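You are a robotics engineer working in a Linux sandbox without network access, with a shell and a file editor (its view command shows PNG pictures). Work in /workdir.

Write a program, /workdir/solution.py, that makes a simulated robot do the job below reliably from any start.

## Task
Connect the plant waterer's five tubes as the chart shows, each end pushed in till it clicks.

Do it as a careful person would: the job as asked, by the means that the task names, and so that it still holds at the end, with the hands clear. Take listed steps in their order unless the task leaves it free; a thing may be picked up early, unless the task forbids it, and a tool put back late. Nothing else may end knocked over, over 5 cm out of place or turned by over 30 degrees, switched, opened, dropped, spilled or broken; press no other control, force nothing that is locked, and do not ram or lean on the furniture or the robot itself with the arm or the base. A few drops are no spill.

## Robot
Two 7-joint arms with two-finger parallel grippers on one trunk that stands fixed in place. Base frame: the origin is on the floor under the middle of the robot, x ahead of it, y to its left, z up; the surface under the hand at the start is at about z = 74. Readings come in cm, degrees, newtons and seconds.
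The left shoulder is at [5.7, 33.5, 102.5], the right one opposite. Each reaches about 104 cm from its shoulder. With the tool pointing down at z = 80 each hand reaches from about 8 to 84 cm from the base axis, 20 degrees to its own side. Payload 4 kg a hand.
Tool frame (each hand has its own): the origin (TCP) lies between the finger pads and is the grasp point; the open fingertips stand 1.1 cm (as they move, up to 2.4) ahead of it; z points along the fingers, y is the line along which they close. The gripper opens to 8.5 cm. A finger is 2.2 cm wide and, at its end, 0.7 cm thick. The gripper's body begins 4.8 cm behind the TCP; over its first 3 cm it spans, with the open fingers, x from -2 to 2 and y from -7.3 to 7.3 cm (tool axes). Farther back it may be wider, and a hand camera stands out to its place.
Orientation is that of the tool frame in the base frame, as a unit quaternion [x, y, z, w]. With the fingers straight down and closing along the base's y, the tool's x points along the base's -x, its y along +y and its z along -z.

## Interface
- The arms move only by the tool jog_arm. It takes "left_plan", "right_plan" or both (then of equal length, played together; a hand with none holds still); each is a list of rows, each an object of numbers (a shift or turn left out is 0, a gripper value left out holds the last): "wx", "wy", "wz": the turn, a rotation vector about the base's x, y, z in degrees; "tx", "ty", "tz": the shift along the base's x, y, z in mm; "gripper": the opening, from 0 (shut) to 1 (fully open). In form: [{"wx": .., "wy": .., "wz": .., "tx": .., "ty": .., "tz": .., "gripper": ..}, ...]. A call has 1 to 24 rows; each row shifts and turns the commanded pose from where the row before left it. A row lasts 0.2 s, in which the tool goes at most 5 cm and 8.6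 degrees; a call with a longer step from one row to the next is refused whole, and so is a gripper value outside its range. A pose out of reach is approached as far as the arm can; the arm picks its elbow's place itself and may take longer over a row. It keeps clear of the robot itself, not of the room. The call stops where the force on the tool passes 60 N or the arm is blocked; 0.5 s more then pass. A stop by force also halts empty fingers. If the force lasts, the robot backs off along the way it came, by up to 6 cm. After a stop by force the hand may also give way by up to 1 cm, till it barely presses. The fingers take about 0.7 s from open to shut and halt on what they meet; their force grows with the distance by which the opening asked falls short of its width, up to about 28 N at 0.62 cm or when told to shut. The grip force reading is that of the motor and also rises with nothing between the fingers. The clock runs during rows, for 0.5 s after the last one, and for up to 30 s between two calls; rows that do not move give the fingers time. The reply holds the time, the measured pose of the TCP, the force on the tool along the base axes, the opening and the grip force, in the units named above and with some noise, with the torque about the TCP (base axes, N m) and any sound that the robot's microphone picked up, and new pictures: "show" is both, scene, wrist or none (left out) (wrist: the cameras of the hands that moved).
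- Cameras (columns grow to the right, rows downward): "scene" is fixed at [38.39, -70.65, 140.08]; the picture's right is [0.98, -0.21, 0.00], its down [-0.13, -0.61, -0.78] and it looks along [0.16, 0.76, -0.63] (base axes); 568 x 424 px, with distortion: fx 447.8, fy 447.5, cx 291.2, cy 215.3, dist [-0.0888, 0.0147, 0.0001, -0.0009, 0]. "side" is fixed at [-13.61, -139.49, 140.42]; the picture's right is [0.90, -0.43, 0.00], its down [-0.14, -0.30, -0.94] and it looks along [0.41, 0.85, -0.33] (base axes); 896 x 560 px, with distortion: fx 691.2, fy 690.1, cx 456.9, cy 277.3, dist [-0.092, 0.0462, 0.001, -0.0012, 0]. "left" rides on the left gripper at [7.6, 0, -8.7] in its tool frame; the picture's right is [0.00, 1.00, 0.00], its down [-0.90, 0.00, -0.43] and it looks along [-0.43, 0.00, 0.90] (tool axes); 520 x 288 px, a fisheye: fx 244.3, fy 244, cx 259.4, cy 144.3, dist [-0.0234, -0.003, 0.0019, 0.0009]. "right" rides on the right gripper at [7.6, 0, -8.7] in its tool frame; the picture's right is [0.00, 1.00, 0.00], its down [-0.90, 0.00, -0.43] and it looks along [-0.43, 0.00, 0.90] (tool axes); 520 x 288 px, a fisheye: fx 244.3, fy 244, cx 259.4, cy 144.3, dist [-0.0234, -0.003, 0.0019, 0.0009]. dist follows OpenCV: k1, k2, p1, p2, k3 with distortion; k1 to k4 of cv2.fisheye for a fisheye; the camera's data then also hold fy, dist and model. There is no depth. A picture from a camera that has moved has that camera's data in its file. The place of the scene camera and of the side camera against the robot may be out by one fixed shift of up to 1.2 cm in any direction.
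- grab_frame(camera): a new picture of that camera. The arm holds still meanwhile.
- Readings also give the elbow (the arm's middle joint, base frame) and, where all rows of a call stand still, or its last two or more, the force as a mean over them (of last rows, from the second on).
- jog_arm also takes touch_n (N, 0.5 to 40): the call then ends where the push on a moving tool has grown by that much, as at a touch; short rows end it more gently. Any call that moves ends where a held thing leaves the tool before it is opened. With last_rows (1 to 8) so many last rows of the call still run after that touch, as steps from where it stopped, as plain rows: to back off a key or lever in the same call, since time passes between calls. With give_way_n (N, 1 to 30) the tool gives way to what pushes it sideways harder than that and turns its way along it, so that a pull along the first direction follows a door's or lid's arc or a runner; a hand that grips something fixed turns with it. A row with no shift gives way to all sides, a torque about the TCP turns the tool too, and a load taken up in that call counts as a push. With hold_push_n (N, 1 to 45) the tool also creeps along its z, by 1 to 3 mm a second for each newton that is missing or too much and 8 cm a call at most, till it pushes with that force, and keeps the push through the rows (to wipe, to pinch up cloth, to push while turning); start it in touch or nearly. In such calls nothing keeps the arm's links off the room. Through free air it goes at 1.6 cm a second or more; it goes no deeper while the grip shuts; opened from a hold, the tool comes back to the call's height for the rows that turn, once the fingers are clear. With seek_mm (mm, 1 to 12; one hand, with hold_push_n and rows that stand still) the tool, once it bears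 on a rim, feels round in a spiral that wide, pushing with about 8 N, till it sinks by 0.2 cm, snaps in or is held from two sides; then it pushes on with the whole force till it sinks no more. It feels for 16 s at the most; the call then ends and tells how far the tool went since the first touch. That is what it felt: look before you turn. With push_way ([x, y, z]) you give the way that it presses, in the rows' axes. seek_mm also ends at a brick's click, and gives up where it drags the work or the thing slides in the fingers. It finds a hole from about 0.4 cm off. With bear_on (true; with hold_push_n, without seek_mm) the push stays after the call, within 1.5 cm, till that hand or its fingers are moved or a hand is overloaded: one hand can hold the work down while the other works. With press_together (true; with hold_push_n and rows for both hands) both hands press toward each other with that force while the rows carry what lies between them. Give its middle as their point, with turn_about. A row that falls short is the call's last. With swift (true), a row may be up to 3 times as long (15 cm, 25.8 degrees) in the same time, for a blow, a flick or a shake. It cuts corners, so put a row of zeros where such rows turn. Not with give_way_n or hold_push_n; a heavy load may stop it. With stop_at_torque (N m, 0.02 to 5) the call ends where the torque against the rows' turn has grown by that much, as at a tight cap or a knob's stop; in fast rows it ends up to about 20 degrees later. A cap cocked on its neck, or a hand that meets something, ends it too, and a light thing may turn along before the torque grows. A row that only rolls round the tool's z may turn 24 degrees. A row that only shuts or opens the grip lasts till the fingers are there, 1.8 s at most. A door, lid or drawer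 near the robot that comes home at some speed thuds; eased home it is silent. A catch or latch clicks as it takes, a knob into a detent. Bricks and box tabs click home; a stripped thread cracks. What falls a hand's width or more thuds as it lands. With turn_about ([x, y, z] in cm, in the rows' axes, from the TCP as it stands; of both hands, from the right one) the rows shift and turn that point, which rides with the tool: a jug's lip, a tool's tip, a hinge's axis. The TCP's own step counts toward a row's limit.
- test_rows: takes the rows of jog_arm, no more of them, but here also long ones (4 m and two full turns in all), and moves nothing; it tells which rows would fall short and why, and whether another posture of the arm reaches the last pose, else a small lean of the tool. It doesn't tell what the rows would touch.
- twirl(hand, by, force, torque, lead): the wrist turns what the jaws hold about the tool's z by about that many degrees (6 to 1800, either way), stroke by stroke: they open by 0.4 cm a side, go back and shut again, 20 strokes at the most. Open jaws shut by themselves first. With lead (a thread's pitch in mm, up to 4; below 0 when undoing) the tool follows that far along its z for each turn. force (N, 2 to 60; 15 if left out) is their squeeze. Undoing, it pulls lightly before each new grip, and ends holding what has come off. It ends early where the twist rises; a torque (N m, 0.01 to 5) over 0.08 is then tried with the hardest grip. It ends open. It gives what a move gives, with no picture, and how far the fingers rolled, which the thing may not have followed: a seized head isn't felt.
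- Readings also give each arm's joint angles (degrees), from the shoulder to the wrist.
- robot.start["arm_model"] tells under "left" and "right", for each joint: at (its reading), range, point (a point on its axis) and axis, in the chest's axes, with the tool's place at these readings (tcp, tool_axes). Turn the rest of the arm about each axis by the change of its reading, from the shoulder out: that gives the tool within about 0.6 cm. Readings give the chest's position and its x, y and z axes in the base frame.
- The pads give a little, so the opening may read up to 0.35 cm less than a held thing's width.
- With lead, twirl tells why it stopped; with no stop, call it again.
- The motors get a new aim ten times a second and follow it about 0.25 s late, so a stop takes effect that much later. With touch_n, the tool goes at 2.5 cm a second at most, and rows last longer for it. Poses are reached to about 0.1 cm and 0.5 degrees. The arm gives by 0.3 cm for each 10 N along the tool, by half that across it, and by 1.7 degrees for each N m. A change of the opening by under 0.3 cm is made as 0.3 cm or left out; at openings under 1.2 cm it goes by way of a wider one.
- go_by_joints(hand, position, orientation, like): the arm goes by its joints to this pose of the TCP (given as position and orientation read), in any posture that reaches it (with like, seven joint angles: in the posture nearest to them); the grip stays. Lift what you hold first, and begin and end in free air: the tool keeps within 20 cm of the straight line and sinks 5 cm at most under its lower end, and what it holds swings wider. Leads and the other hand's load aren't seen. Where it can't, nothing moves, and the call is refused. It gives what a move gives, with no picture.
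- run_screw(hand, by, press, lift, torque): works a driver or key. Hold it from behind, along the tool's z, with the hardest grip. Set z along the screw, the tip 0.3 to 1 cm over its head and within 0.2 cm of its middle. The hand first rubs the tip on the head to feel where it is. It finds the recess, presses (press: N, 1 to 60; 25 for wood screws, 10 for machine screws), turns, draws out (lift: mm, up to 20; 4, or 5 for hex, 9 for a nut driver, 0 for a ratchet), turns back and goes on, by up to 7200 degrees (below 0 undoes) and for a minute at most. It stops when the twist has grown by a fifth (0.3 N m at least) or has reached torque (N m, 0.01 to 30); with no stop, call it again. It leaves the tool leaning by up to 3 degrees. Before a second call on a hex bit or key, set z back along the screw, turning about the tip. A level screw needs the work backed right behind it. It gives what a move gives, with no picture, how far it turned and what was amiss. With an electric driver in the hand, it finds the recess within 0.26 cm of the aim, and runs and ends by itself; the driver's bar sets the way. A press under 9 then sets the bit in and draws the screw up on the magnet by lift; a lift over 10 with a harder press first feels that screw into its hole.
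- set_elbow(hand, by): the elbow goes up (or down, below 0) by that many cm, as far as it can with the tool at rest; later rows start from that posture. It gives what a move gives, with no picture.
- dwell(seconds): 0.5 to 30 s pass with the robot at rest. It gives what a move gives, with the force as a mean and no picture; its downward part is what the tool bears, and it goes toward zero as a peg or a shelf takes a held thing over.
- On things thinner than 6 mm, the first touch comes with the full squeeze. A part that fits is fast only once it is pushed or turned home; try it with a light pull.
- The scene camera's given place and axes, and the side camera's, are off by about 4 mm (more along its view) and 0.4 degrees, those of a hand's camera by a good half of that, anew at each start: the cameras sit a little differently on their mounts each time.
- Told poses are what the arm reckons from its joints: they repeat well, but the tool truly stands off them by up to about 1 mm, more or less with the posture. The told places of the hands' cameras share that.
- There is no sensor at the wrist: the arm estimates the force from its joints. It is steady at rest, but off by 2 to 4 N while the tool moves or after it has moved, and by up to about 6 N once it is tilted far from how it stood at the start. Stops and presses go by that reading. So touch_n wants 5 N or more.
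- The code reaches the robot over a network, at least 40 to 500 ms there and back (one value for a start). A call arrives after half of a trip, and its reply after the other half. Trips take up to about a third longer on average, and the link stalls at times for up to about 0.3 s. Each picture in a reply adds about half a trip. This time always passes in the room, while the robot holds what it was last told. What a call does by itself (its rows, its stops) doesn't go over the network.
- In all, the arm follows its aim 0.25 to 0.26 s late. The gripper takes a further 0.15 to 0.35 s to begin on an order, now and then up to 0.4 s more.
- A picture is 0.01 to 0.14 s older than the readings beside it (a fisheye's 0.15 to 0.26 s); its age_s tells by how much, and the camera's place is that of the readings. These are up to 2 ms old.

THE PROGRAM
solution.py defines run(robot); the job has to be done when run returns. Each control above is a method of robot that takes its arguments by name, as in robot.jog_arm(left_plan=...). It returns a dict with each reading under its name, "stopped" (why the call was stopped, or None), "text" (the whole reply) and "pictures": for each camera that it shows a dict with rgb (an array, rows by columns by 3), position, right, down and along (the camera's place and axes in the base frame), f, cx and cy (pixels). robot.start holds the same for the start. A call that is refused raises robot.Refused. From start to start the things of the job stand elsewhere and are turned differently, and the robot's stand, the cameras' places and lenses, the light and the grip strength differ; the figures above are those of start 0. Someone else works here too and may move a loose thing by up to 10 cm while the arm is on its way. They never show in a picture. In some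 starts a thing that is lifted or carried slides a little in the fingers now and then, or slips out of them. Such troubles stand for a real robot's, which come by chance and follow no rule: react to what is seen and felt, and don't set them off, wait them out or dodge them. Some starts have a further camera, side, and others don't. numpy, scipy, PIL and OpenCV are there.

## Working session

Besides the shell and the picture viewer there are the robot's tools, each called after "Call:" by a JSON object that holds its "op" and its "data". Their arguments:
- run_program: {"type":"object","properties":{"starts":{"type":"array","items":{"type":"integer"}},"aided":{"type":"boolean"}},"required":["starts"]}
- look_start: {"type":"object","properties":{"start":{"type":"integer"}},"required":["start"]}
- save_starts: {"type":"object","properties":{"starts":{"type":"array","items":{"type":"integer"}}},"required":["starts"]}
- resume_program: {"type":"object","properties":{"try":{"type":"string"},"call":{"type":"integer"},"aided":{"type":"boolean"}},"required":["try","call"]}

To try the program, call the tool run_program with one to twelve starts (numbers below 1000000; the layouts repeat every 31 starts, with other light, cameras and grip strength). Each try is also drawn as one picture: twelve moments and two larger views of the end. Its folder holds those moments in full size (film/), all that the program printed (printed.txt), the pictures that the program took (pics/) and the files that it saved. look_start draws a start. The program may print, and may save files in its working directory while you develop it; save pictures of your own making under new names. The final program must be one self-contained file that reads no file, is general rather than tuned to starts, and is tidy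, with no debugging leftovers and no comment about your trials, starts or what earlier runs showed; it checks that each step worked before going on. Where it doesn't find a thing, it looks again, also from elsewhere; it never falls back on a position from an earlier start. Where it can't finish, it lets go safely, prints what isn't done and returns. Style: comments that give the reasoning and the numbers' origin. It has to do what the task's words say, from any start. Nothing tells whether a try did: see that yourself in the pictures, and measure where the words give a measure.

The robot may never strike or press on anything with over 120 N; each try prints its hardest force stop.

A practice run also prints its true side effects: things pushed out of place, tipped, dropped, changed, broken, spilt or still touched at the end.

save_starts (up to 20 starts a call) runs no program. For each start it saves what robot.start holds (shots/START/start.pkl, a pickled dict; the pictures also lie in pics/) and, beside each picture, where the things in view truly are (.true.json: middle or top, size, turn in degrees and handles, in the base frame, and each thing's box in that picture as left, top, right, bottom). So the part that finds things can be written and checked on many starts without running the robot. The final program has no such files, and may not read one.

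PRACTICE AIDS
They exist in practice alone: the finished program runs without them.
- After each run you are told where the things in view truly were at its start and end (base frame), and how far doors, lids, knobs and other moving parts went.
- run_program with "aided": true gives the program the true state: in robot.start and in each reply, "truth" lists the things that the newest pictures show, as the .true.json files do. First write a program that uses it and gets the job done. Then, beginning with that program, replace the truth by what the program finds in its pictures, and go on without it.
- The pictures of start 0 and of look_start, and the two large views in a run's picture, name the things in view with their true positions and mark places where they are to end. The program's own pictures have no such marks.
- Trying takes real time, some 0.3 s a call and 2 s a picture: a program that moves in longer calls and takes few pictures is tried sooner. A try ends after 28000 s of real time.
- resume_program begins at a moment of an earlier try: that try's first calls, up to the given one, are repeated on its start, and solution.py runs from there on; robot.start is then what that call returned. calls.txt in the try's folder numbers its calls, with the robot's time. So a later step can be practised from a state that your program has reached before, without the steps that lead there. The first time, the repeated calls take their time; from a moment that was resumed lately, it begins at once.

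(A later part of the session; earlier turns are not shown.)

```bash
cd /workdir && cat src/b_vision.py dev.py
```

```text
# ---------------------------------------------------------------------------- seeing

class View:
    """One picture of a hand's fisheye camera, balanced so that the table is (1, 1, 1)."""

    def __init__(self, picture, grey=None, shift=0.0):
        self.eye = np.array(picture["position"], float) + shift
        self.axes = np.array([picture[k] for k in ("right", "down", "along")], float)
        self.focal = np.array([picture["f"], picture["fy"]], float)
        self.middle = np.array([picture["cx"], picture["cy"]], float)
        self.lens = np.array(picture["dist"], float)
        self.rgb = picture["rgb"].astype(np.float32)
        # The lens's round rim cuts off the corners, about 255 px from the middle.
        rows, cols = np.indices(self.rgb.shape[:2])
        self.free = (np.hypot(cols - self.middle[0], rows - self.middle[1]) < 250).astype(np.float32)
        self.grey = self.table_colour() if grey is None else grey
        self.rgb /= self.grey.astype(np.float32)
        self.masks = {}

    def table_colour(self):
        """The table fills most of what lies before the robot, so the median is its colour."""
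        spots = grid([34, -35, TABLE], [60, 35, TABLE], 1.0).reshape(-1, 3)
        colours = self.at(self.rgb, spots[self.sees(spots)])
        return np.median(colours, axis=0) if len(colours) > 50 else np.median(self.rgb, axis=(0, 1))

    def project(self, points):
        p = (np.asarray(points, float) - self.eye) @ self.axes.T
        r = np.hypot(p[..., 0], p[..., 1]) + 1e-12
        t = np.arctan2(r, p[..., 2])
        s = t * np.polyval(np.r_[self.lens[::-1], 1], t * t) / r
        return p[..., :2] * s[..., None] * self.focal + self.middle

    def cm_per_pixel(self, point):
        return dist(point, self.eye) / self.focal[0]

    @staticmethod
    def sample(image, pixels):
        """The image's values at pixels of any shape; 0 outside of it."""
        flat = pixels.reshape(-1, 2).astype(np.float32)
        padded = np.zeros((len(flat) // 1024 + 1, 1024, 2), np.float32)
        padded.reshape(-1, 2)[:len(flat)] = np.clip(flat, -9, 9999)
        values = cv2.remap(image, padded, None, cv2.INTER_LINEAR)
        return values.reshape(-1, *image.shape[2:])[:len(flat)].reshape(pixels.shape[:-1] + image.shape[2:])

    def at(self, image, points):
        return self.sample(image, self.project(points))

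    def sees(self, points):
        return self.at(self.free, points) > 0.5

    def hide(self, corners):
        """Marks the outline of a convex body, such as a finger, as showing nothing."""
        outline = cv2.convexHull(np.clip(self.project(corners), -2000, 2000).astype(np.int32))
        cv2.fillConvexPoly(self.free, outline, 0)

    def blurred(self, image, point, cm):
        return cv2.GaussianBlur(image, (0, 0), max(cm / self.cm_per_pixel(point), 0.5))

    def mask(self, colour):
        """How far each pixel has this tube's colour, from 0 to 1."""
        if colour not in self.masks:
            rgb = cv2.GaussianBlur(self.rgb, (0, 0), 0.7)
            # The added 0.06 keeps the grain of dark pixels from passing for colour.
            tint = (rgb + 0.06) / (rgb + 0.06).sum(-1, keepdims=True) - 1 / 3
            depth = np.linalg.norm(tint, axis=-1) + 1e-6
            if colour == "black":
                # A black barrel has 0.2 to 0.5 of the table's brightness.
                mask = ramp(rgb.max(-1), 0.72, 0.48) * ramp(depth, 0.11, 0.06)
            else:
                hue = np.array(HUES[colour]) - 1 / 3
                off = np.degrees(np.arccos(np.clip(tint @ unit(hue) / depth, -1, 1)))
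                # The trough's terracotta is only some 13 degrees of hue from the red.
                near, far = (7, 15) if colour == "red" else (14, 26)
                mask = ramp(depth / np.linalg.norm(hue), 0.22, 0.55) * ramp(off, far, near)
            self.masks[colour] = (mask * self.free).astype(np.float32)
        return self.masks[colour]

    def strength(self, colour):
        """Like mask, but linear in the pixels' values, so that blur doesn't shift its edges."""
        way = -np.ones(3) / 3 if colour == "black" else unit(np.array(HUES[colour]) - 1 / 3)
        return (self.rgb @ way).astype(np.float32)

    def contrast(self, colour):
        """Falls by 1 or more from a tube to what is behind it. For black that is a ratio of 1.6
        in brightness, which also tells it from the tank's dark lid."""
        if colour == "black":
            return -2.1 * np.log(cv2.GaussianBlur(self.rgb, (0, 0), 0.7).max(-1) + 0.05)
        return 1.4 * self.mask(colour)

    def edges(self, image, points, outward, reach, signed):
        """Looks for an edge across each point, up to reach pixels either way.

        Gives the edges' pixels, their normals and their steepness. With signed, only an edge
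        counts at which the image falls outward.
        """
        pixels = self.project(points)
        across = unit(np.cross(outward, points - self.eye))
        along = self.project(points + 0.1 * across) - pixels
        normal = unit(along[:, ::-1] * [1, -1])
        normal *= np.sign((normal * (self.project(points + 0.1 * outward) - pixels)).sum(1))[:, None]
        steps = np.arange(-reach - 1, reach + 1.01, 0.25)
        spots = (pixels[:, None, None] + steps[:, None, None] * normal[:, None, None]
                 + np.array([-1, 0, 1])[:, None] * along[:, None, None])
        slope = -4 * ndimage.gaussian_filter1d(self.sample(image, spots).mean(2), 3, axis=1, order=1)
        slope = np.maximum(slope, 0) if signed else np.linalg.norm(slope, axis=-1)
        peaks = (slope[:, 1:-1] >= slope[:, :-2]) & (slope[:, 1:-1] > slope[:, 2:])
        rating = slope[:, 1:-1] * peaks * np.exp(-(steps[1:-1] / reach) ** 2) * (abs(steps[1:-1]) <= reach)
        k, i = rating.argmax(1) + 1, np.arange(len(points))
        before, top, after = slope[i, k - 1], slope[i, k], slope[i, k + 1]
        shift = steps[k] + 0.125 * np.clip((after - before) / (2 * top - before - after + 1e-9), -1, 1)
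        shown = (self.sample(self.free, spots[:, [0, -1], 1]).min(1) > 0.5) & (rating.max(1) > 0)
        return pixels + shift[:, None] * normal, normal, top * shown


def fit_outline(views, images, outline, guess, prior, signed, reaches):
    """Moves a model till its outline lies on the edges of all views.

    outline(view, parameters) gives points and their outward directions; prior(parameters) gives
    further residuals. Returns the parameters and the share of the outline that met an edge.
    """
    x = np.append(guess, 0.0)       # the last one: by how many pixels blur swells the outline
    for reach in reaches:
        found = [v.edges(im, *outline(v, x[:-1]), reach, signed) for v, im in zip(views, images)]
        steep = np.concatenate([f[2] for f in found])
        weight = np.minimum(steep / max(np.percentile(steep, 60), 0.02), 1)

        def misses(y):
            return np.concatenate([((v.project(outline(v, y[:-1])[0]) - pixels) * normal).sum(1) + y[-1]
                                   for v, (pixels, normal, _) in zip(views, found)])

        for _ in range(2):          # edges are good to about 0.5 px; strays lose their weight
            trust = weight / np.sqrt(1 + (misses(x) / (0.35 * reach)) ** 2) / 0.5
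            x = least_squares(lambda y: np.r_[misses(y) * trust, prior(y[:-1]), y[-1] / 0.3], x,
                              diff_step=1e-5, max_nfev=8).x
    return x[:-1], float(np.mean((abs(misses(x)) < 1.0) & (weight > 0.3)))


class Plug:
    """A plug's place and axis, and how well it matched."""

    def __init__(self, place, axis, score=0.0):
        self.place, self.axis, self.score = np.array(place, float), unit(axis), score

    @property
    def tip(self):
        return self.place + (BARREL_HALF + SPIGOT) * self.axis


def plug_outline(view, place, axis):
    """Points on the edges between a barrel's colour and the rest, and their outward directions."""
    side = unit(np.cross(axis, place - view.eye))
    near = np.cross(axis, side)
    near *= np.sign(near @ (view.eye - place))
    points, outward = [], []
    flanks = [(s, BARREL_R) for s in (-1.0, -0.6, -0.2, 0.2, 0.6, 1.0)]
    # The tube leaves the cone straight, and the longer base makes the axis more exact.
    flanks += [(s, TUBE_R) for s in (-2.4, -2.8, -3.2, -3.6)]
    for s, r in flanks:
        for sign in (1, -1):
            points.append(place + s * axis + sign * r * side)
            outward.append(sign * side)
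    # An end that faces away shows its rim's near half. On an end that faces the camera the
    # colour ends at the far half of the rim, and at the near half of the cone's foot.
    for end in (1, -1):
        middle = place + end * RIM * axis
        facing = end * axis @ (view.eye - middle) > 0
        if not facing:
            arcs = [(BARREL_R, 1, t) for t in (-0.5, -0.35, -0.15, 0.15, 0.35, 0.5)]
        elif end == 1:
            arcs = [(BARREL_R, -1, t) for t in (-0.55, -0.48, -0.4, 0.4, 0.48, 0.55)]
        else:
            arcs = [(CONE_R, 1, t) for t in (-0.3, -0.2, -0.07, 0.07, 0.2, 0.3)]
        for r, half, t in arcs:
            points.append(middle + t * side + half * np.sqrt(r * r - t * t) * near)
            outward.append(end * axis)
    return np.array(points), np.array(outward)


def plug_scores(view, colour, places, axes):
    """How like a plug each place looks with each axis; about 1 for a clean one, 0 for none."""
    ray = unit(places - view.eye)[:, None]
    cos = (ray * axes).sum(-1, keepdims=True)
    along, sin = unit(axes - cos * ray), np.sqrt(1 - cos ** 2)
    # Where the barrel's colour ends in the picture, ahead and behind, and where the tube's begins.
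    front = BARREL_HALF * sin + 0.8 * BARREL_R * abs(cos)
    back = -BARREL_HALF * sin + CONE_R * cos
    tube = -(BARREL_HALF + CONE) * sin - 0.3
    pixels = view.project(places)[:, None]
    slopes = np.stack([view.project(places + 0.1 * e) - pixels[:, 0] for e in (X, Y, Z)], 1) * 10
    along, side = along @ slopes, np.cross(ray, along) @ slopes
    mask, contrast = view.mask(colour), view.contrast(colour)

    def at(image, s, t):
        return view.sample(image, pixels + s * along + t * side)

    # Each pair is a spot on the plug or its tube and one just off it.
    pairs = [((k * sin, 0.45 * t), (k * sin, 0.98 * t)) for k in (-0.9, 0, 0.9) for t in (1, -1)]
    pairs += [((front - 0.35, 0.3 * t), (front + 0.35, 0.5 * t)) for t in (1, -1)]
    pairs += [((back + 0.35, 0.2 * t), (back - 0.35, 0.2 * t)) for t in (1, -1)]
    pairs += [((tube - k, 0), (tube - k, 0.6 * t)) for k in (0.1, 1.0) for t in (1, -1)]
    edges = np.mean([np.clip(at(contrast, *on) - at(contrast, *off), -1, 1) for on, off in pairs], axis=0)
    inside = np.mean([at(mask, k * sin, 0) for k in (-0.5, 0.2, 0.9)], axis=0)
    return edges - 0.5 * (1 - inside)


def refine_plug(views, colour, plug, slack=(0.6, 0.6, 0.6), lean=0.3, frame=np.eye(3)):
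    """Fits a plug to the edges. slack (cm, along frame's columns) and lean (rad) say how far
    off the given plug may be."""
    def outline(view, x):
        return plug_outline(view, x[:3], unit(x[3:]))

    def prior(x):
        return np.r_[(x[:3] - plug.place) @ frame / slack, (x[3:] - plug.axis) / lean]

    first = max(2.5, 0.3 / views[0].cm_per_pixel(plug.place))
    x, share = fit_outline(views, [v.strength(colour) for v in views], outline,
                           np.r_[plug.place, plug.axis], prior, True, (first, 2.5, 1.8))
    return Plug(x[:3], x[3:], share)


def find_plugs(views, colour, places, axes, most=2):
    """The plugs of this colour among the places and axes on offer, the likeliest first."""
    places = places.reshape(-1, 3)
    middle = places.mean(0)
    # Blurred by half a barrel's radius, a barrel stays over 0.6 and a tube falls under it.
    thick = np.array([v.at(v.blurred(v.mask(colour), middle, 0.35), places) for v in views])
    broad = np.array([v.at(v.blurred(v.mask(colour), middle, 1.5), places) for v in views])
    rating = np.where(thick.min(0) > 0.5, (thick - broad).mean(0), 0)
    best = np.argsort(-rating)[:max(60000 // len(axes), 300)]
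    places = places[best[rating[best] > 0.1]]
    if not len(places):
        return []
    scores = np.mean([plug_scores(v, colour, places, axes) for v in views], axis=0)
    plugs = []
    while len(plugs) < most and scores.max() > 0.42:
        i, k = np.unravel_index(scores.argmax(), scores.shape)
        plugs.append(Plug(places[i], axes[k], float(scores[i, k])))
        # Another plug may touch this one, but can't overlap it in the picture.
        off, side = places - places[i], unit(np.cross(axes[k], places[i] - views[0].eye))
        scores[(abs(off @ axes[k]) < 2.4) & (abs(off @ side) < 1.25)] = 0
    return plugs


def shows(view, colour, plug):
    """Whether the plug's colour is where its barrel should be."""
    side = unit(np.cross(plug.axis, plug.place - view.eye))
    spots = np.array([plug.place + s * plug.axis + t * side for s in (-0.7, 0, 0.7) for t in (-0.3, 0, 0.3)])
    return view.at(view.mask(colour), spots).mean() > 0.5


def slide_of(views, colour, plugs):
    """How far a held plug sits ahead of where it is reckoned to be, going by the front rim of its
    barrel. plugs gives the reckoned plug for each view."""
    slides, falls = np.arange(-1.2, 1.21, 0.05), 0
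    for view, plug in zip(views, plugs):
        side = unit(np.cross(plug.axis, plug.place - view.eye))
        rim = plug.place + RIM * plug.axis + 0.55 * np.cross(plug.axis, side) + np.outer(slides, plug.axis)
        for t in (-0.4, 0.4):
            on, off = (view.at(view.contrast(colour), rim + t * side + s * plug.axis) for s in (-0.12, 0.12))
            falls = falls + np.clip(on - off, -1, 1) * view.at(view.mask(colour), rim - 0.4 * plug.axis)
    return float(np.average(slides, weights=np.maximum(falls - 0.7 * falls.max(), 0) + 1e-9))


def tail_score(view, colour, plug):
    """How clearly a thin line runs on from a plug's cone, followed for 8 cm; about 1 for a tube.
    Leaves and other things of a plug's colour and size have none."""
    step = 0.5 / view.cm_per_pixel(plug.place)
    spot, beyond = view.project(plug.place - np.outer([2.2, 3.2], plug.axis))
    angle, contrast, lines = azimuth_of(beyond - spot), view.contrast(colour), []
    for _ in range(16):
        angles = angle + np.arange(-20, 21, 4)
        ways = np.array([heading(a)[:2] for a in angles]) * step
        spots = spot + np.array([1, 2])[:, None, None] * ways
        beside = [view.sample(contrast, spots + 1.3 * sign * ways[:, ::-1] * [1, -1]) for sign in (1, -1)]
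        line = np.minimum(view.sample(contrast, spots) - np.maximum(*beside), 1.2).mean(0)
        best = np.argmax(line - 0.004 * abs(angles - angle))    # straight on under a crossing tube
        spot, angle = spots[0, best], angles[best]
        lines.append(np.clip(line[best], 0, 1))
    return float(np.mean(lines))


def lies_under(view, colour, others, spots):
    """How clearly another tube crosses over this one: its colour shows in a gap of this one's line."""
    def thin(name):
        """Only lines count, so that the dark floor isn't taken for the black tube."""
        return view.mask(name) * ramp(view.blurred(view.mask(name), spots.mean(0), 1.2), 0.62, 0.45)

    if not others:
        return 0.0
    own = thin(colour)
    cover = np.max([view.at(thin(name), spots) for name in others], axis=0) * (1 - view.at(own, spots))
    spots, cover = spots[cover > 0.4], cover[cover > 0.4]
    if not len(spots):
        return 0.0
    ways = np.array([heading(a) for a in range(0, 180, 6)])
    # Half the gap is 0.5 cm at a square crossing, and more at a shallow one or under a plug.
    lines = [np.min([view.at(own, spots[:, None] + sign * (gap + step) * ways)
                     for sign in (1, -1) for step in (0, 0.4, 0.8)], axis=0).max(1) for gap in (0.5, 0.9, 1.4)]
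    return float(np.minimum(np.max(lines, axis=0), cover).max())


def crowding(view, plug):
    """The share of the two fingers' footprints beside a lying plug that isn't bare table."""
    side = unit(np.cross(Z, plug.axis))
    spots = np.array([plug.place + s * plug.axis + sign * t * side - 0.3 * Z for sign in (1, -1)
                      for s in np.linspace(-1.2, 1.2, 9) for t in np.linspace(1.1, 2.3, 6)])
    tubes = np.max([view.at(view.mask(name), spots) for name in (*HUES, "black")], axis=0)
    colours = view.at(view.rgb, spots)
    tinted = ramp(np.ptp(colours, axis=1) / (colours.mean(1) + 0.1), 0.2, 0.4)
    return float(np.max([tubes, tinted, ramp(colours.mean(1), 1.35, 1.55)], axis=0).mean())


def clutter(view, points, parts):
    """How far each point may lie in some thing other than the parts, from 0 to 1. A point that is
    seen against bare table is in free air."""
    rgb = cv2.GaussianBlur(view.rgb, (0, 0), 1.0)
    light = rgb.mean(-1)
    things = ((np.ptp(rgb, axis=-1) > 0.3 * (light + 0.1)) | (light > 1.4) | (light < 0.4)).astype(np.float32)
    middle = points.reshape(-1, 3).mean(0)
    size = int(2.2 / view.cm_per_pixel(middle * [1, 1, 0] + TABLE * Z)) | 1     # wider than a plug
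    things = cv2.morphologyEx(things, cv2.MORPH_OPEN, cv2.getStructuringElement(cv2.MORPH_ELLIPSE, (size, size)))
    bare = view.at(view.blurred((1 - things) * view.free, middle, 0.7), points)
    # What lies behind a point doesn't count if it is one of the parts, or the floor beyond the
    # table's edge.
    ground = view.eye + (points - view.eye) * ((TABLE - view.eye[2]) / (points[..., 2:] - view.eye[2]))
    rays = np.linspace(points, ground, 10)
    known = np.min([part.gap(rays).min(0) for part in parts.values()], axis=0) < 1.2
    return np.where(known | (ground[..., 0] < parts["pump"].place[0] - NEAR_EDGE), 0, 1 - bare)


def pad_outline():
    """Points on the edges of the fully open pads, in the tool's frame, and the way in which the
    picture gets lighter across them. Each pad is a grey plate with a dark facing; the sizes are
    means over many pictures."""
    y, tip, foot, half = FULL_OPENING / 2, 1.1, -2.43, 0.975
    edges = (([half, y, tip], [half, y + 0.6, tip], Z, 4), ([half, y, tip], [-half, y, tip], -Y, 6),
             ([-half, y, tip], [-half, y, foot], -Y, 8), ([half, y + 0.28, tip], [half, y + 0.28, foot], Y, 8),
             ([half, y + 0.28, foot], [half, y + 0.75, foot], Z, 3))
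    points, lighter = [], []
    for start, end, way, count in edges:
        for t in np.linspace(0.2, 0.8, count):
            point = start + t * np.subtract(end, start)
            across = unit(np.cross(np.subtract(end, start), point - CAMERA))
            for mirror in ([1, 1, 1], [1, -1, 1]):
                points.append(point * mirror)
                lighter.append(across * np.sign(across @ way) * mirror)
    return np.array(points), np.array(lighter)


def find_mount(views, poses):
    """How far a hand's camera sits off its told place, in the tool's frame, going by where the
    open pads appear. The error is often 3 mm, which is too much for a grip on a plug."""
    points, lighter = pad_outline()
    images = [-np.log(view.rgb.mean(-1) + 0.15) for view in views]
    poses = dict(zip(views, poses))

    def outline(view, shift):
        place, axes = poses[view]
        return place + (points - shift) @ axes.T, lighter @ axes.T

    shifts, scores = grid([-0.8] * 3, [0.8] * 3, 0.1).reshape(-1, 3), 0
    for view, image in zip(views, images):
        spots, ways = outline(view, shifts[:, None])
        steps = view.at(image, spots - 0.1 * ways) - view.at(image, spots + 0.1 * ways)
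        scores = scores + np.clip(steps, -0.3, 0.3).mean(1)
    return fit_outline(views, images, outline, shifts[scores.argmax()], lambda x: x / 0.3, True, (3, 2, 1.5))


def port_outline(view, place):
    """Points on a port's rim and mouth, and their outward directions."""
    angles = np.radians(np.r_[np.arange(0, 360, 15), np.arange(0, 360, 30)])
    outward = np.stack([np.cos(angles), np.sin(angles), 0 * angles], -1)
    return place + outward * np.r_[[BOSS_R] * 24, [MOUTH_R] * 12][:, None], outward


def find_port(views, guess, within, slack=0.25):
    """A port's place within so many cm of the guess, and the share of its outline that shows.
    slack (cm) is how far off the guess's height may be."""
    places = grid(guess - [within, within, 0], guess + [within, within, 0], 0.07).reshape(-1, 3)
    scores = 0
    for view in views:
        ring, outward = port_outline(view, np.zeros(3))
        # The foot of the boss and its flanks tell the top's rim from the foot's.
        toward = unit((view.eye - guess) * [1, 1, 0])
        front = np.flatnonzero(outward[:24] @ toward > 0.2)[::2]
        flanks = np.cross(Z, toward) * np.array([[1], [-1], [1], [-1]])
        ring = np.r_[ring, ring[front] - BOSS_HEIGHT * Z, BOSS_R * flanks - np.outer([0.4, 0.4, 0.8, 0.8], Z)]
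        outward = np.r_[outward, outward[front], flanks]
        along = view.project(guess + ring + 0.1 * np.cross(outward, Z)) - view.project(guess + ring)
        normal = unit(along[:, ::-1] * [1, -1])
        light = view.blurred(np.sqrt(view.rgb[..., 2].copy()), guess, 0.07)
        slopes = np.dstack([cv2.Sobel(light, -1, 1, 0), cv2.Sobel(light, -1, 0, 1)]) / 8
        across = abs((view.at(slopes, places[:, None] + ring) * normal).sum(-1))
        # Steepness per cm, capped so that one strong edge can't outweigh a whole faint ring.
        scores = scores + np.minimum(across / view.cm_per_pixel(guess), 0.3).mean(1)
    coarse = places[scores.argmax()]

    def prior(x):
        return (x - coarse) / [1.0, 1.0, slack]

    return fit_outline(views, [v.rgb for v in views], port_outline, coarse, prior, False, (2.5, 2.0, 1.5))


class Part:
    """The pump, the trough or the tank: how it looks from above, and where it stands.

    Its own axes are u (away from the robot) and v (to the left), from the middle of its ports.
    """

    def __init__(self, ports, top, face, body, shade, marks, plants=None):
        self.ports = ports          # each port's v
        self.top = top              # height of the ports' tops
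        self.face = face            # height of the face they stand on
        self.body = body            # least u, greatest u and half the length along v
        self.shade = shade          # brightness of the face, and of the ports
        self.marks = marks          # patches on the face: u, v, half sizes, brightness
        self.boxes = [([body[0], -body[2], TABLE - 9], [body[1], body[2], face])] + ([plants] if plants else [])
        self.place, self.yaw = None, 0.0

    def to_room(self, points):
        return np.asarray(points, float) @ turn(Z, self.yaw).T + self.place * [1, 1, 0]

    def port(self, name):
        return self.to_room([0, self.ports[name], self.top])

    def gap(self, points):
        """How far points are from the part; below 0 inside it."""
        own = (points - self.place * [1, 1, 0]) @ turn(Z, self.yaw)
        beyond = np.array([np.maximum(low - own, own - high) for low, high in self.boxes])
        return (np.linalg.norm(np.maximum(beyond, 0), axis=-1) + np.minimum(beyond.max(-1), 0)).min(0)

    def template(self, yaw, step):
        """The part from above, how much each spot of that counts, and the picture's half size.
        The walls hide the table beside the face, so the rim counts little."""
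        u0, u1, half = self.body
        size = step * np.ceil(np.array([max(-u0, u1) + 1.5, half + 1.5, 0]) / step)
        u, v, _ = np.moveaxis(grid(-size, size, step)[:, :, 0] @ turn(Z, yaw), -1, 0)
        outside = np.maximum(np.maximum(u0 - u, u - u1), abs(v) - half)
        image = np.where(outside < 0, self.shade[0], 1.0)
        for mu, mv, du, dv, shade in self.marks:
            image[(abs(u - mu) < du) & (abs(v - mv) < dv)] = shade
        weight = np.select([outside < 0, outside < 1.5], [1, 0.25], 0)
        for pv in self.ports.values():
            image[np.hypot(u, v - pv) < BOSS_R] = self.shade[1]
            weight[np.hypot(u, v - pv) < 2 * BOSS_R] = 3
        return cv2.GaussianBlur(image.astype(np.float32), (0, 0), 1.0), weight.astype(np.float32), size

    def match(self, views, low, high, yaws=range(-45, 46, 3)):
        """The best correlation of the template with a map of the face's plane, between two
        corners: score, place and yaw. What the fingers hide is left out."""
        step, best = 0.3, (0.0, None, 0.0)
        height = (self.top + self.face) / 2
        margin = np.array([8.7, self.body[2] + 1.8, 0])
        spots = grid([*low, height] - margin, [*high, height] + margin, step)[:, :, 0]
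        for view in views:
            seen = view.sees(spots).astype(np.float32)
            image = np.minimum(view.at(view.rgb[..., 2].copy(), spots), 1.7)
            for yaw in yaws:
                template, weight, size = self.template(yaw, step)
                n, a, b, aa, bb, ab = (cv2.matchTemplate(seen * image ** p, weight * template ** q, cv2.TM_CCORR)
                                       for p, q in ((0, 0), (1, 0), (0, 1), (2, 0), (0, 2), (1, 1)))
                n = np.maximum(n, 1)
                spread = np.maximum(aa - a * a / n, 0.003 * n) * np.maximum(bb - b * b / n, 0.003 * n)
                scores = (ab - a * b / n) / np.sqrt(spread) * ramp(n / weight.sum(), 0.2, 0.85)
                i, k = np.unravel_index(scores.argmax(), scores.shape)
                if scores[i, k] > best[0]:
                    best = (float(scores[i, k]), spots[i, k] + size, float(yaw))
        return best


def make_parts():
    """Sizes as measured in rectified close pictures; brightness is that against the table."""
    pump = dict(zip(("IN", "1", "2", "3", "4"), 3.82 * np.array([2, 1, 0, -1, -2])))
    trough = dict(zip(("PARSLEY", "ROCKET", "OREGANO", "CHARD"), 8.25 * np.array([1.5, 0.5, -0.5, -1.5])))
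    return {
        "pump": Part(pump, 79.6, 78.4, (-5.3, 2.6, 10.0), (1.6, 0.9),
                     [(-3.0, v, 0.8, 0.5, 1.1) for v in pump.values()]),
        "trough": Part(trough, 81.8, 80.6, (-4.3, 6.8, 17.0), (0.25, 1.3),
                       [(-2.9, v, 1.1, 3.5, 1.4) for v in trough.values()], ([2, -15, TABLE], [6.9, 15, 85.3])),
        "tank": Part({"TANK": 0.0}, 85.2, 84.0, (-5.7, 4.6, 5.7), (0.45, 1.3), [(-3.2, 0, 0.7, 2.4, 0.9)]),
    }


import pickle, time as _time, traceback
class Spy:
    def __init__(s, robot):
        s._r=robot; s.start=robot.start; s.Refused=robot.Refused; s.log=[('start',{},robot.start)]; s.truth=robot.start.get('truth',[]); s.t=0; s.seen={}; s.watch(robot.start)
    def __getattr__(s,n):
        f=getattr(s._r,n)
        def g(**k):
            r=f(**k); s.log.append((n,k,r)); s.truth=r.get('truth',s.truth); s.t=r.get('time_s',s.t)
            snd=[l for l in r['text'].split('\n') if not l.startswith(('left_','right_','chest','time_s','taken','stopped')) and 'joints allow' not in l]
            if n!='test_rows' and (r.get('stopped') or snd): print(f'   [{len(s.log)-1} {s.t}]',n,'stopped:',r.get('stopped'),'|',snd)
            s.watch(r)
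            return r
        return g
    def watch(s,r):
        hands=[np.array(r[a+'_position']) for a in('left','right') if a+'_position' in r]
        for t in r.get('truth',[]):
            if 'connector' in t['name'] or 'centre' not in t: continue
            c=np.array(t['centre']); old=s.seen.setdefault(t['name'],[])
            if 'tube' in t['name'] and (c[2]>75.2 or old and old[0][2]>75.2): s.seen[t['name']]=[c]; continue
            if not old and 'tube' not in t['name']: print(f'   [{len(s.log)-1} {s.t}] NEW',t['name'],c)
            if old and min(dist(c,o) for o in old)>1.2:
                print(f'   [{len(s.log)-1} {s.t}] MOVED',t['name'],old[0],'->',c,'hands',*hands); old.clear()
            if not old or min(dist(c,o) for o in old)>1.2: old.append(c)
    def ends(s,col): return [t for t in s.truth if t['name']==col+' tube connector']
    def save(s): pickle.dump(s.log,open('log.pkl','wb'))
np.set_printoptions(precision=2,suppress=True,linewidth=220)
SPY=None
def dbg(*a):
    print(f'[{len(SPY.log)-1} {SPY.t:.0f}s]',*[round(x,2) if isinstance(x,float) else x for x in a])
def true_near(col,p):
    E=SPY.ends(col)
    return np.array(min((e['centre'] for e in E),key=lambda c:dist(c,p))) if E else np.full(3,np.nan)
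def true_held(col,arm): return (true_near(col,arm.place)-arm.place)@arm.axes
def state(*arms): return ' | '.join(f'{a.name[0]} {a.place} F{a.force} w{a.opening} q{a.joints.round().astype(int)}' for a in arms)
_run=run
def run(robot):
    global SPY
    SPY=spy=Spy(robot); t0=_time.time()
    try: _run(spy)
    except Exception: print(traceback.format_exc())
    finally: spy.save(); print('.'+' '*2950); print('real',round(_time.time()-t0),'sim',spy.t,'calls',len(spy.log)-1)
```

Call:
{"op": "run_program", "data": {"starts": [101,94,98,103,96,97,102,107,112,118,100,121], "aided": true}}

```text
start 101: the program ran to its end; ended at 755 s after 409 calls; force stops 0; side effects: none; picture: runs/017_start101/film.png
truly, at the start (base frame, cm): blue tube middle [44.6, 27.1, 74.4]; blue tube connector middle [54.1, 28.4, 74.7], turned -96.0 degrees; blue tube connector middle [53.7, 24.0, 74.7], turned -96.0 degrees; black tube middle [35.6, 20.4, 74.4]; black tube connector middle [45.2, 21.6, 74.7], turned -96.0 degrees; black tube connector middle [44.7, 17.3, 74.7], turned -96.0 degrees; green tube middle [33.7, 10.4, 74.4]; green tube connector middle [43.4, 11.2, 74.7], turned -99.0 degrees; green tube connector middle [42.7, 6.9, 74.7], turned -99.0 degrees; red tube middle [27.3, -27.0, 74.4]; red tube connector middle [35.4, -21.7, 74.7], turned -70.0 degrees; red tube connector middle [36.9, -25.9, 74.7], turned -70.0 degrees; yellow tube middle [26.5, -37.8, 74.4]; yellow tube connector middle [34.3, -32.0, 74.7], turned -67.0 degrees; yellow tube connector middle [36.1, -36.1, 74.7], turned -67.0 degrees; herb trough middle [54.6, -12.7, 79.6], turned -94.0 degrees
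truly, at the end (base frame, cm): blue tube middle [46.2, -17.2, 90.1]; blue tube connector middle [52.3, -24.9, 82.9], turned 117.0 degrees; blue tube connector middle [41.3, -10.3, 80.7], turned 106.0 degrees; black tube middle [35.6, 20.4, 74.4]; black tube connector middle [45.2, 21.6, 74.7], turned -96.0 degrees; black tube connector middle [44.7, 17.3, 74.7], turned -96.0 degrees; green tube middle [46.9, -14.8, 90.8]; green tube connector middle [41.2, -14.0, 80.7], turned -37.0 degrees; green tube connector middle [52.8, -16.7, 82.9], turned -11.0 degrees; red tube middle [46.8, -5.2, 90.7]; red tube connector middle [53.3, -8.5, 82.9], turned 178.0 degrees; red tube connector middle [41.5, -2.6, 80.7], turned -147.0 degrees; yellow tube middle [47.6, -4.4, 90.7]; yellow tube connector middle [41.5, -6.4, 80.7], turned 67.0 degrees; yellow tube connector middle [53.8, -0.4, 82.9], turned 40.0 degrees; dip tube middle [45.2, 35.5, 79.9], turned 90.0 degrees
                                                                                                                                                                                                                                                                                                                                                                                                                                                                                                                                                                                                                                                                                                                                                                                                                                                                                                                                                                                                                                                                                                                                                                                                                                                                                                                                                                                                                                                                           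                                                                                                                                                                                                                                                                                                                                                                                                                                                                                                                                                                                                                                                                                                                                                                                                                                                                                                                                                                                                                                                                                          
real 1317 sim 754.6 calls 409

start 94: the program ran to its end; ended at 772 s after 370 calls; force stops 0; side effects: none; picture: runs/017_start94/film.png
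truly, at the start (base frame, cm): blue tube middle [40.3, 39.8, 74.4]; blue tube connector middle [49.5, 42.7, 74.7], turned -86.0 degrees; blue tube connector middle [49.8, 38.3, 74.7], turned -86.0 degrees; black tube middle [34.8, 30.2, 74.4]; black tube connector middle [43.5, 34.4, 74.7], turned -77.0 degrees; black tube connector middle [44.5, 30.1, 74.7], turned -77.0 degrees; green tube middle [37.6, 23.8, 74.4]; green tube connector middle [47.0, 26.2, 74.7], turned -89.0 degrees; green tube connector middle [47.1, 21.8, 74.7], turned -89.0 degrees; red tube middle [34.5, -7.0, 74.5]; red tube connector middle [44.1, -4.8, 74.7], turned -89.0 degrees; red tube connector middle [43.8, -9.7, 74.7], turned -93.0 degrees; yellow tube middle [35.6, -10.0, 74.4]; yellow tube connector middle [44.8, -14.1, 74.7], turned -128.0 degrees; yellow tube connector middle [40.0, -19.0, 74.7], turned -139.0 degrees; dip tube middle [50.2, 50.5, 79.9], turned 90.0 degrees
truly, at the end (base frame, cm): blue tube middle [52.5, 0.5, 89.7]; blue tube connector middle [57.9, -7.5, 83.0], turned 140.0 degrees; blue tube connector middle [47.6, 5.2, 80.7], turned 117.0 degrees; black tube middle [54.5, 22.1, 91.1]; black tube connector middle [47.2, 16.6, 80.7], turned 67.0 degrees; black tube connector middle [61.7, 30.4, 86.3], turned 29.0 degrees; green tube middle [51.9, 1.3, 91.0]; green tube connector middle [47.7, 1.4, 80.7], turned -34.0 degrees; green tube connector middle [57.7, 0.7, 82.9], turned 0.0 degrees; red tube middle [51.6, 10.9, 90.9]; red tube connector middle [57.4, 8.8, 82.9], turned -168.0 degrees; red tube connector middle [47.3, 12.8, 80.7], turned -142.0 degrees; yellow tube middle [52.5, 11.9, 90.8]; yellow tube connector middle [47.5, 9.1, 80.7],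 turned 68.0 degrees; yellow tube connector middle [57.1, 17.0, 82.9], turned 41.0 degrees; sealed water tank middle [61.2, 30.3, 79.6], turned -79.0 degrees
                                                                                                                                                                                                                                                                                                                                                                                                                                                                                                                                                                                                                                                                                                                                                                                                                                                                                                                                                                                                                                                                                                                                                                                                                                                                                                                                                                                                                                                                                                                                                                                                                                                                                                                                                                                                                                                                                                                                                                                                                                                                                                                                                                                                                                                                                                                                  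                                                                                                                                                                                                                                   
real 1460 sim 772.0 calls 370

start 98: the program ran to its end; ended at 1416 s after 658 calls; force stops 0; side effects: none; picture: runs/017_start98/film.png
truly, at the start (base frame, cm): blue tube middle [39.2, 32.2, 74.4]; blue tube connector middle [48.8, 33.6, 74.7], turned -95.0 degrees; blue tube connector middle [48.4, 29.2, 74.7], turned -95.0 degrees; black tube middle [36.8, 22.1, 74.4]; black tube connector middle [46.4, 23.5, 74.7], turned -95.0 degrees; black tube connector middle [46.0, 19.1, 74.7], turned -95.0 degrees; green tube middle [38.2, 14.3, 74.4]; green tube connector middle [47.8, 15.8, 74.7], turned -95.0 degrees; green tube connector middle [47.5, 11.4, 74.7], turned -94.0 degrees; red tube middle [35.8, -18.1, 74.4]; red tube connector middle [45.0, -15.2, 74.7], turned -86.0 degrees; red tube connector middle [45.3, -19.6, 74.7], turned -86.0 degrees; yellow tube middle [41.8, -25.6, 74.4]; yellow tube connector middle [51.4, -26.7, 74.7], turned -110.0 degrees; yellow tube connector middle [49.9, -30.8, 74.7], turned -109.0 degrees; drip pump middle [44.0, -2.0, 76.8], turned -90.0 degrees
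truly, at the end (base frame, cm): blue tube middle [55.8, -5.0, 87.5]; blue tube connector middle [58.2, -14.4, 83.0], turned 154.0 degrees; blue tube connector middle [48.8, -1.5, 80.7], turned 111.0 degrees; black tube middle [53.9, 15.9, 91.7]; black tube connector middle [58.2, 24.4, 86.3], turned -119.0 degrees; black tube connector middle [49.8, 9.9, 80.7], turned -72.0 degrees; green tube middle [50.0, -10.6, 87.1]; green tube connector middle [48.5, -5.3, 80.7], turned -35.0 degrees; green tube connector middle [50.0, -10.8, 76.0], turned -17.0 degrees; red tube middle [64.8, -2.2, 86.7]; red tube connector middle [59.0, -2.6, 81.7], turned 71.0 degrees; red tube connector middle [57.8, 1.9, 82.9], turned 54.0 degrees; yellow tube middle [53.4, 5.2, 90.9]; yellow tube connector middle [49.2, 2.3, 80.7], turned 58.0 degrees; yellow tube connector middle [57.5, 10.1, 82.9], turned 39.0 degrees; dip tube middle [50.2, 40.5, 79.9], turned 90.0 degrees
                                                                                                                                                                                                                                                                                                                                                                                                                                                                                                                                                                                                                                                                                                                                                                                                                                                                                                                                                                                                                                                                                                                                                                                                                                                                                                                                                                                                                                                                                    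                                                                                                                                                                                                                                                                                                                                                                                                                                                                                                                                                                                                                                                                                                                                                                                                                                                                                                                                                                                                                                                                                
real 2779 sim 1416.4 calls 658

start 103: the program ran to its end; ended at 723 s after 368 calls; force stops 0; side effects: none; picture: runs/017_start103/film.png
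truly, at the start (base frame, cm): blue tube middle [23.8, 19.4, 74.3]; blue tube connector middle [33.2, 21.6, 74.7], turned -90.0 degrees; blue tube connector middle [33.2, 17.3, 74.7], turned -90.0 degrees; black tube middle [33.1, 19.5, 74.7]; black tube connector middle [42.7, 19.7, 74.7], turned -103.0 degrees; black tube connector middle [41.7, 15.4, 74.7], turned -103.0 degrees; green tube middle [30.7, 12.1, 74.4]; green tube connector middle [40.3, 11.4, 74.7], turned -108.0 degrees; green tube connector middle [39.0, 7.2, 74.7], turned -108.0 degrees; red tube middle [26.5, -23.3, 74.4]; red tube connector middle [36.1, -22.2, 74.7], turned -96.0 degrees; red tube connector middle [35.6, -26.6, 74.7], turned -97.0 degrees; yellow tube middle [28.2, -30.6, 74.4]; yellow tube connector middle [37.8, -32.3, 74.7], turned -114.0 degrees; yellow tube connector middle [35.9, -36.3, 74.7], turned -113.0 degrees; sealed water tank middle [52.9, 17.8, 79.6], turned -89.0 degrees
truly, at the end (base frame, cm): blue tube middle [46.6, -17.0, 90.1]; blue tube connector middle [40.9, -10.9, 80.7], turned -25.0 degrees; blue tube connector middle [53.9, -23.4, 82.9], turned -2.0 degrees; black tube middle [47.0, 7.9, 90.4]; black tube connector middle [53.4, 17.8, 86.3], turned -135.0 degrees; black tube connector middle [39.3, 0.4, 80.7], turned -69.0 degrees; green tube middle [46.9, -14.7, 90.9]; green tube connector middle [41.5, -14.6, 80.7], turned -25.0 degrees; green tube connector middle [53.2, -15.3, 82.9], turned 1.0 degrees; red tube middle [45.5, -4.9, 90.7]; red tube connector middle [52.5, -7.1, 82.9], turned -178.0 degrees; red tube connector middle [39.8, -3.3, 80.7], turned -139.0 degrees; yellow tube middle [46.2, -4.0, 90.6]; yellow tube connector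 middle [40.4, -7.1, 80.7], turned 74.0 degrees; yellow tube connector middle [51.8, 1.1, 82.9], turned 47.0 degrees; dip tube middle [45.2, 35.5, 79.9], turned 90.0 degrees
                                                                                                                                                                                                                                                                                                                                                                                                                                                                                                                                                                                                                                                                                                                                                                                                                                                                                                                                                                                                                                                                                                                                                                                                                                                                                                                                                                                                                                                                                                                                                                                                                                                                                                                                                                                                                                                                                                                                                                                                                                                                                                                                                                                                                                                                                                                  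                                                                                                                                                                                                                                                   
real 1597 sim 723.4 calls 368

start 96: the program ran to its end; ended at 1402 s after 606 calls; force stops 0; side effects: none; picture: runs/017_start96/film.png
truly, at the start (base frame, cm): blue tube middle [41.4, 34.6, 74.4]; blue tube connector middle [50.6, 32.0, 74.7], turned -118.0 degrees; blue tube connector middle [49.7, 30.4, 74.7], turned -105.0 degrees; black tube middle [35.9, 22.7, 75.9]; black tube connector middle [45.0, 25.0, 74.9], turned 134.0 degrees; black tube connector middle [44.7, 20.0, 74.7], turned 69.0 degrees; green tube middle [32.7, 15.0, 74.3]; green tube connector middle [42.3, 14.3, 74.7], turned -107.0 degrees; green tube connector middle [41.0, 10.1, 74.7], turned -107.0 degrees; red tube middle [37.9, -22.4, 74.4]; red tube connector middle [45.6, -16.5, 74.7], turned -66.0 degrees; red tube connector middle [47.4, -20.6, 74.7], turned -66.0 degrees; yellow tube middle [43.8, -29.5, 74.4]; yellow tube connector middle [53.3, -28.0, 74.7], turned -94.0 degrees; yellow tube connector middle [53.0, -32.4, 74.7], turned -94.0 degrees; herb trough middle [64.0, -8.9, 79.6], turned -91.0 degrees
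truly, at the end (base frame, cm): blue tube middle [41.6, 34.6, 74.4]; blue tube connector middle [50.6, 32.0, 74.7], turned -118.0 degrees; blue tube connector middle [50.0, 30.2, 74.7], turned -106.0 degrees; black tube middle [57.9, 10.1, 91.2]; black tube connector middle [67.0, 16.1, 86.3], turned -150.0 degrees; black tube connector middle [50.2, 5.4, 80.7], turned -114.0 degrees; green tube middle [56.3, -10.5, 90.8]; green tube connector middle [62.3, -13.0, 82.9], turned 139.0 degrees; green tube connector middle [50.6, -9.8, 80.7], turned 114.0 degrees; red tube middle [55.7, -1.4, 90.7]; red tube connector middle [62.4, -4.8, 82.9], turned -178.0 degrees; red tube connector middle [50.3, 1.6, 80.7], turned -147.0 degrees; yellow tube middle [56.4, -0.5, 90.7]; yellow tube connector middle [50.4, -2.2, 80.7], turned 64.0 degrees; yellow tube connector middle [62.5, 3.4, 82.9], turned 41.0 degrees; dip tube middle [55.2, 40.5, 79.9], turned 90.0 degrees
                                                                                                                                                                                                                                                                                                                                                                                                                                                                                                                                                                                                                                                                                                                                                                                                                                                                                                                                                                                                                                                                                                                                                                                                                                                                                                                                                                                                                                                                             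                                                                                                                                                                                                                                                                                                                                                                                                                                                                                                                                                                                                                                                                                                                                                                                                                                                                                                                                                                                                                                                                                       
real 2404 sim 1401.9 calls 606

start 97: the program ran to its end; ended at 861 s after 367 calls; force stops 0; side effects: none; picture: runs/017_start97/film.png
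truly, at the start (base frame, cm): blue tube middle [46.2, 33.1, 74.5]; blue tube connector middle [54.5, 38.1, 74.7], turned -71.0 degrees; blue tube connector middle [55.8, 33.9, 74.7], turned -71.0 degrees; black tube middle [42.2, 28.2, 74.4]; black tube connector middle [51.6, 31.2, 74.7], turned -86.0 degrees; black tube connector middle [51.6, 25.5, 74.7], turned -92.0 degrees; green tube middle [36.5, 17.8, 74.4]; green tube connector middle [45.8, 20.7, 74.7], turned -86.0 degrees; green tube connector middle [46.1, 16.3, 74.7], turned -86.0 degrees; red tube middle [38.4, -15.4, 74.4]; red tube connector middle [45.7, -9.3, 74.7], turned -64.0 degrees; red tube connector middle [47.5, -12.3, 74.7], turned -58.0 degrees; yellow tube middle [38.2, -24.5, 74.6]; yellow tube connector middle [46.8, -21.1, 74.7], turned 119.0 degrees; yellow tube connector middle [47.2, -25.0, 74.8], turned 78.0 degrees; dip tube middle [55.2, 45.5, 79.9], turned 90.0 degrees
truly, at the end (base frame, cm): blue tube middle [59.5, -5.5, 90.2]; blue tube connector middle [64.2, -13.1, 82.9], turned 125.0 degrees; blue tube connector middle [53.5, -0.1, 80.7], turned 110.0 degrees; black tube middle [60.4, 16.9, 90.9]; black tube connector middle [52.8, 11.3, 80.7], turned 70.0 degrees; black tube connector middle [68.0, 25.2, 86.3], turned 27.0 degrees; green tube middle [57.8, -4.6, 91.0]; green tube connector middle [53.7, -3.9, 80.7], turned -31.0 degrees; green tube connector middle [63.7, -4.9, 82.9], turned -1.0 degrees; red tube middle [57.2, 5.5, 90.9]; red tube connector middle [63.1, 3.3, 82.9], turned -171.0 degrees; red tube connector middle [53.0, 7.5, 80.7], turned -143.0 degrees; yellow tube middle [57.8, 6.4, 90.8]; yellow tube connector middle [53.2, 3.7, 80.7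], turned 41.0 degrees; yellow tube connector middle [62.6, 11.4, 82.9], turned 2.0 degrees; dip tube middle [55.2, 45.5, 79.9], turned 90.0 degrees
                                                                                                                                                                                                                                                                                                                                                                                                                                                                                                                                                                                                                                                                                                                                                                                                                                                                                                                                                                                                                                                                                                                                                                                                                                                                                                                                                                                                                                                                                                                                                                                                                                                                                                                                                                                                                                                                                                                                                                                                                                                                                                                                                                                                                                                                                                                                           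                                                                                                                                                                                                                          
real 1519 sim 860.6 calls 367

start 102: the program ran to its end; ended at 828 s after 367 calls; force stops 0; side effects: none; picture: runs/017_start102/film.png
truly, at the start (base frame, cm): blue tube middle [33.6, 39.9, 74.3]; blue tube connector middle [42.7, 36.6, 74.7], turned -123.0 degrees; blue tube connector middle [40.3, 32.9, 74.7], turned -123.0 degrees; black tube middle [31.8, 27.1, 73.7]; black tube connector middle [42.0, 27.6, 74.8], turned 106.0 degrees; black tube connector middle [37.8, 35.1, 75.7], turned 125.0 degrees; green tube middle [42.3, 19.3, 74.4]; green tube connector middle [51.9, 21.0, 74.7], turned -92.0 degrees; green tube connector middle [51.5, 16.8, 74.7], turned -93.0 degrees; red tube middle [39.9, -13.3, 74.4]; red tube connector middle [49.1, -10.4, 74.7], turned -86.0 degrees; red tube connector middle [49.4, -14.8, 74.7], turned -86.0 degrees; yellow tube middle [41.9, -20.9, 74.4]; yellow tube connector middle [51.6, -20.1, 74.7], turned -98.0 degrees; yellow tube connector middle [50.9, -24.4, 74.7], turned -98.0 degrees; dip tube middle [55.2, 45.5, 79.9], turned 90.0 degrees
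truly, at the end (base frame, cm): blue tube middle [56.8, -7.7, 90.4]; blue tube connector middle [61.9, -14.9, 82.9], turned 135.0 degrees; blue tube connector middle [52.9, -1.3, 80.7], turned 122.0 degrees; black tube middle [60.0, 16.2, 91.1]; black tube connector middle [68.0, 24.1, 86.4], turned -151.0 degrees; black tube connector middle [52.6, 10.1, 80.8], turned -117.0 degrees; green tube middle [57.3, -5.4, 91.1]; green tube connector middle [53.0, -5.1, 80.7], turned -33.0 degrees; green tube connector middle [62.2, -6.7, 82.9], turned -8.0 degrees; red tube middle [56.8, 4.5, 90.8]; red tube connector middle [62.4, 1.5, 82.9], turned -178.0 degrees; red tube connector middle [52.7, 6.3, 80.7], turned -140.0 degrees; yellow tube middle [57.3, 5.7, 90.9]; yellow tube connector middle [62.7, 9.6, 82.9], turned -177.0 degrees; yellow tube connector middle [52.8, 2.5, 80.7], turned -141.0 degrees; dip tube middle [55.2, 45.5, 79.9], turned 90.0 degrees
                                                                                                                                                                                                                                                                                                                                                                                                                                                                                                                                                                                                                                                                                                                                                                                                                                                                                                                                                                                                                                                                                                                                                                                                                                                                                                                                                                                                                                                                                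                                                                                                                                                                                                                                                                                                                                                                                                                                                                                                                                                                                                                                                                                                                                                                                                                                                                                                                                                                                                                                                                                     
real 1536 sim 828.4 calls 367

start 107: the program ran to its end; ended at 800 s after 366 calls; force stops 0; side effects: none; picture: runs/017_start107/film.png
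truly, at the start (base frame, cm): blue tube middle [36.8, 17.9, 74.5]; blue tube connector middle [46.1, 21.4, 74.7], turned -81.0 degrees; blue tube connector middle [46.2, 16.8, 74.8], turned -82.0 degrees; black tube middle [46.2, 16.6, 74.4]; black tube connector middle [55.7, 18.1, 74.7], turned -94.0 degrees; black tube connector middle [55.4, 13.9, 74.7], turned -93.0 degrees; green tube middle [31.7, 7.5, 74.2]; green tube connector middle [40.8, 10.9, 74.7], turned -83.0 degrees; green tube connector middle [41.3, 6.5, 74.7], turned -83.0 degrees; red tube middle [43.7, -24.7, 74.4]; red tube connector middle [52.6, -21.0, 74.7], turned -81.0 degrees; red tube connector middle [53.3, -25.4, 74.7], turned -81.0 degrees; yellow tube middle [41.9, -39.8, 74.4]; yellow tube connector middle [49.0, -33.1, 74.7], turned -60.0 degrees; yellow tube connector middle [51.2, -36.9, 74.7], turned -60.0 degrees; dip tube middle [55.2, 35.5, 79.9], turned 90.0 degrees
truly, at the end (base frame, cm): blue tube middle [55.5, -16.5, 90.3]; blue tube connector middle [50.6, -10.8, 80.7], turned -41.0 degrees; blue tube connector middle [61.9, -22.9, 82.9], turned -4.0 degrees; black tube middle [60.0, 7.1, 90.8]; black tube connector middle [52.7, 0.4, 80.7], turned 59.0 degrees; black tube connector middle [67.1, 16.2, 86.3], turned 28.0 degrees; green tube middle [55.7, -14.2, 90.8]; green tube connector middle [49.9, -14.5, 80.7], turned -43.0 degrees; green tube connector middle [62.2, -14.6, 83.0], turned -8.0 degrees; red tube middle [56.6, -5.0, 90.9]; red tube connector middle [62.5, -6.5, 82.9], turned -174.0 degrees; red tube connector middle [52.0, -3.3, 80.8], turned -154.0 degrees; yellow tube middle [58.1, -4.6, 90.3]; yellow tube connector middle [51.4, -7.0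, 80.8], turned 75.0 degrees; yellow tube connector middle [62.9, 1.7, 82.9], turned 5.0 degrees; dip tube middle [55.2, 35.5, 79.9], turned 90.0 degrees
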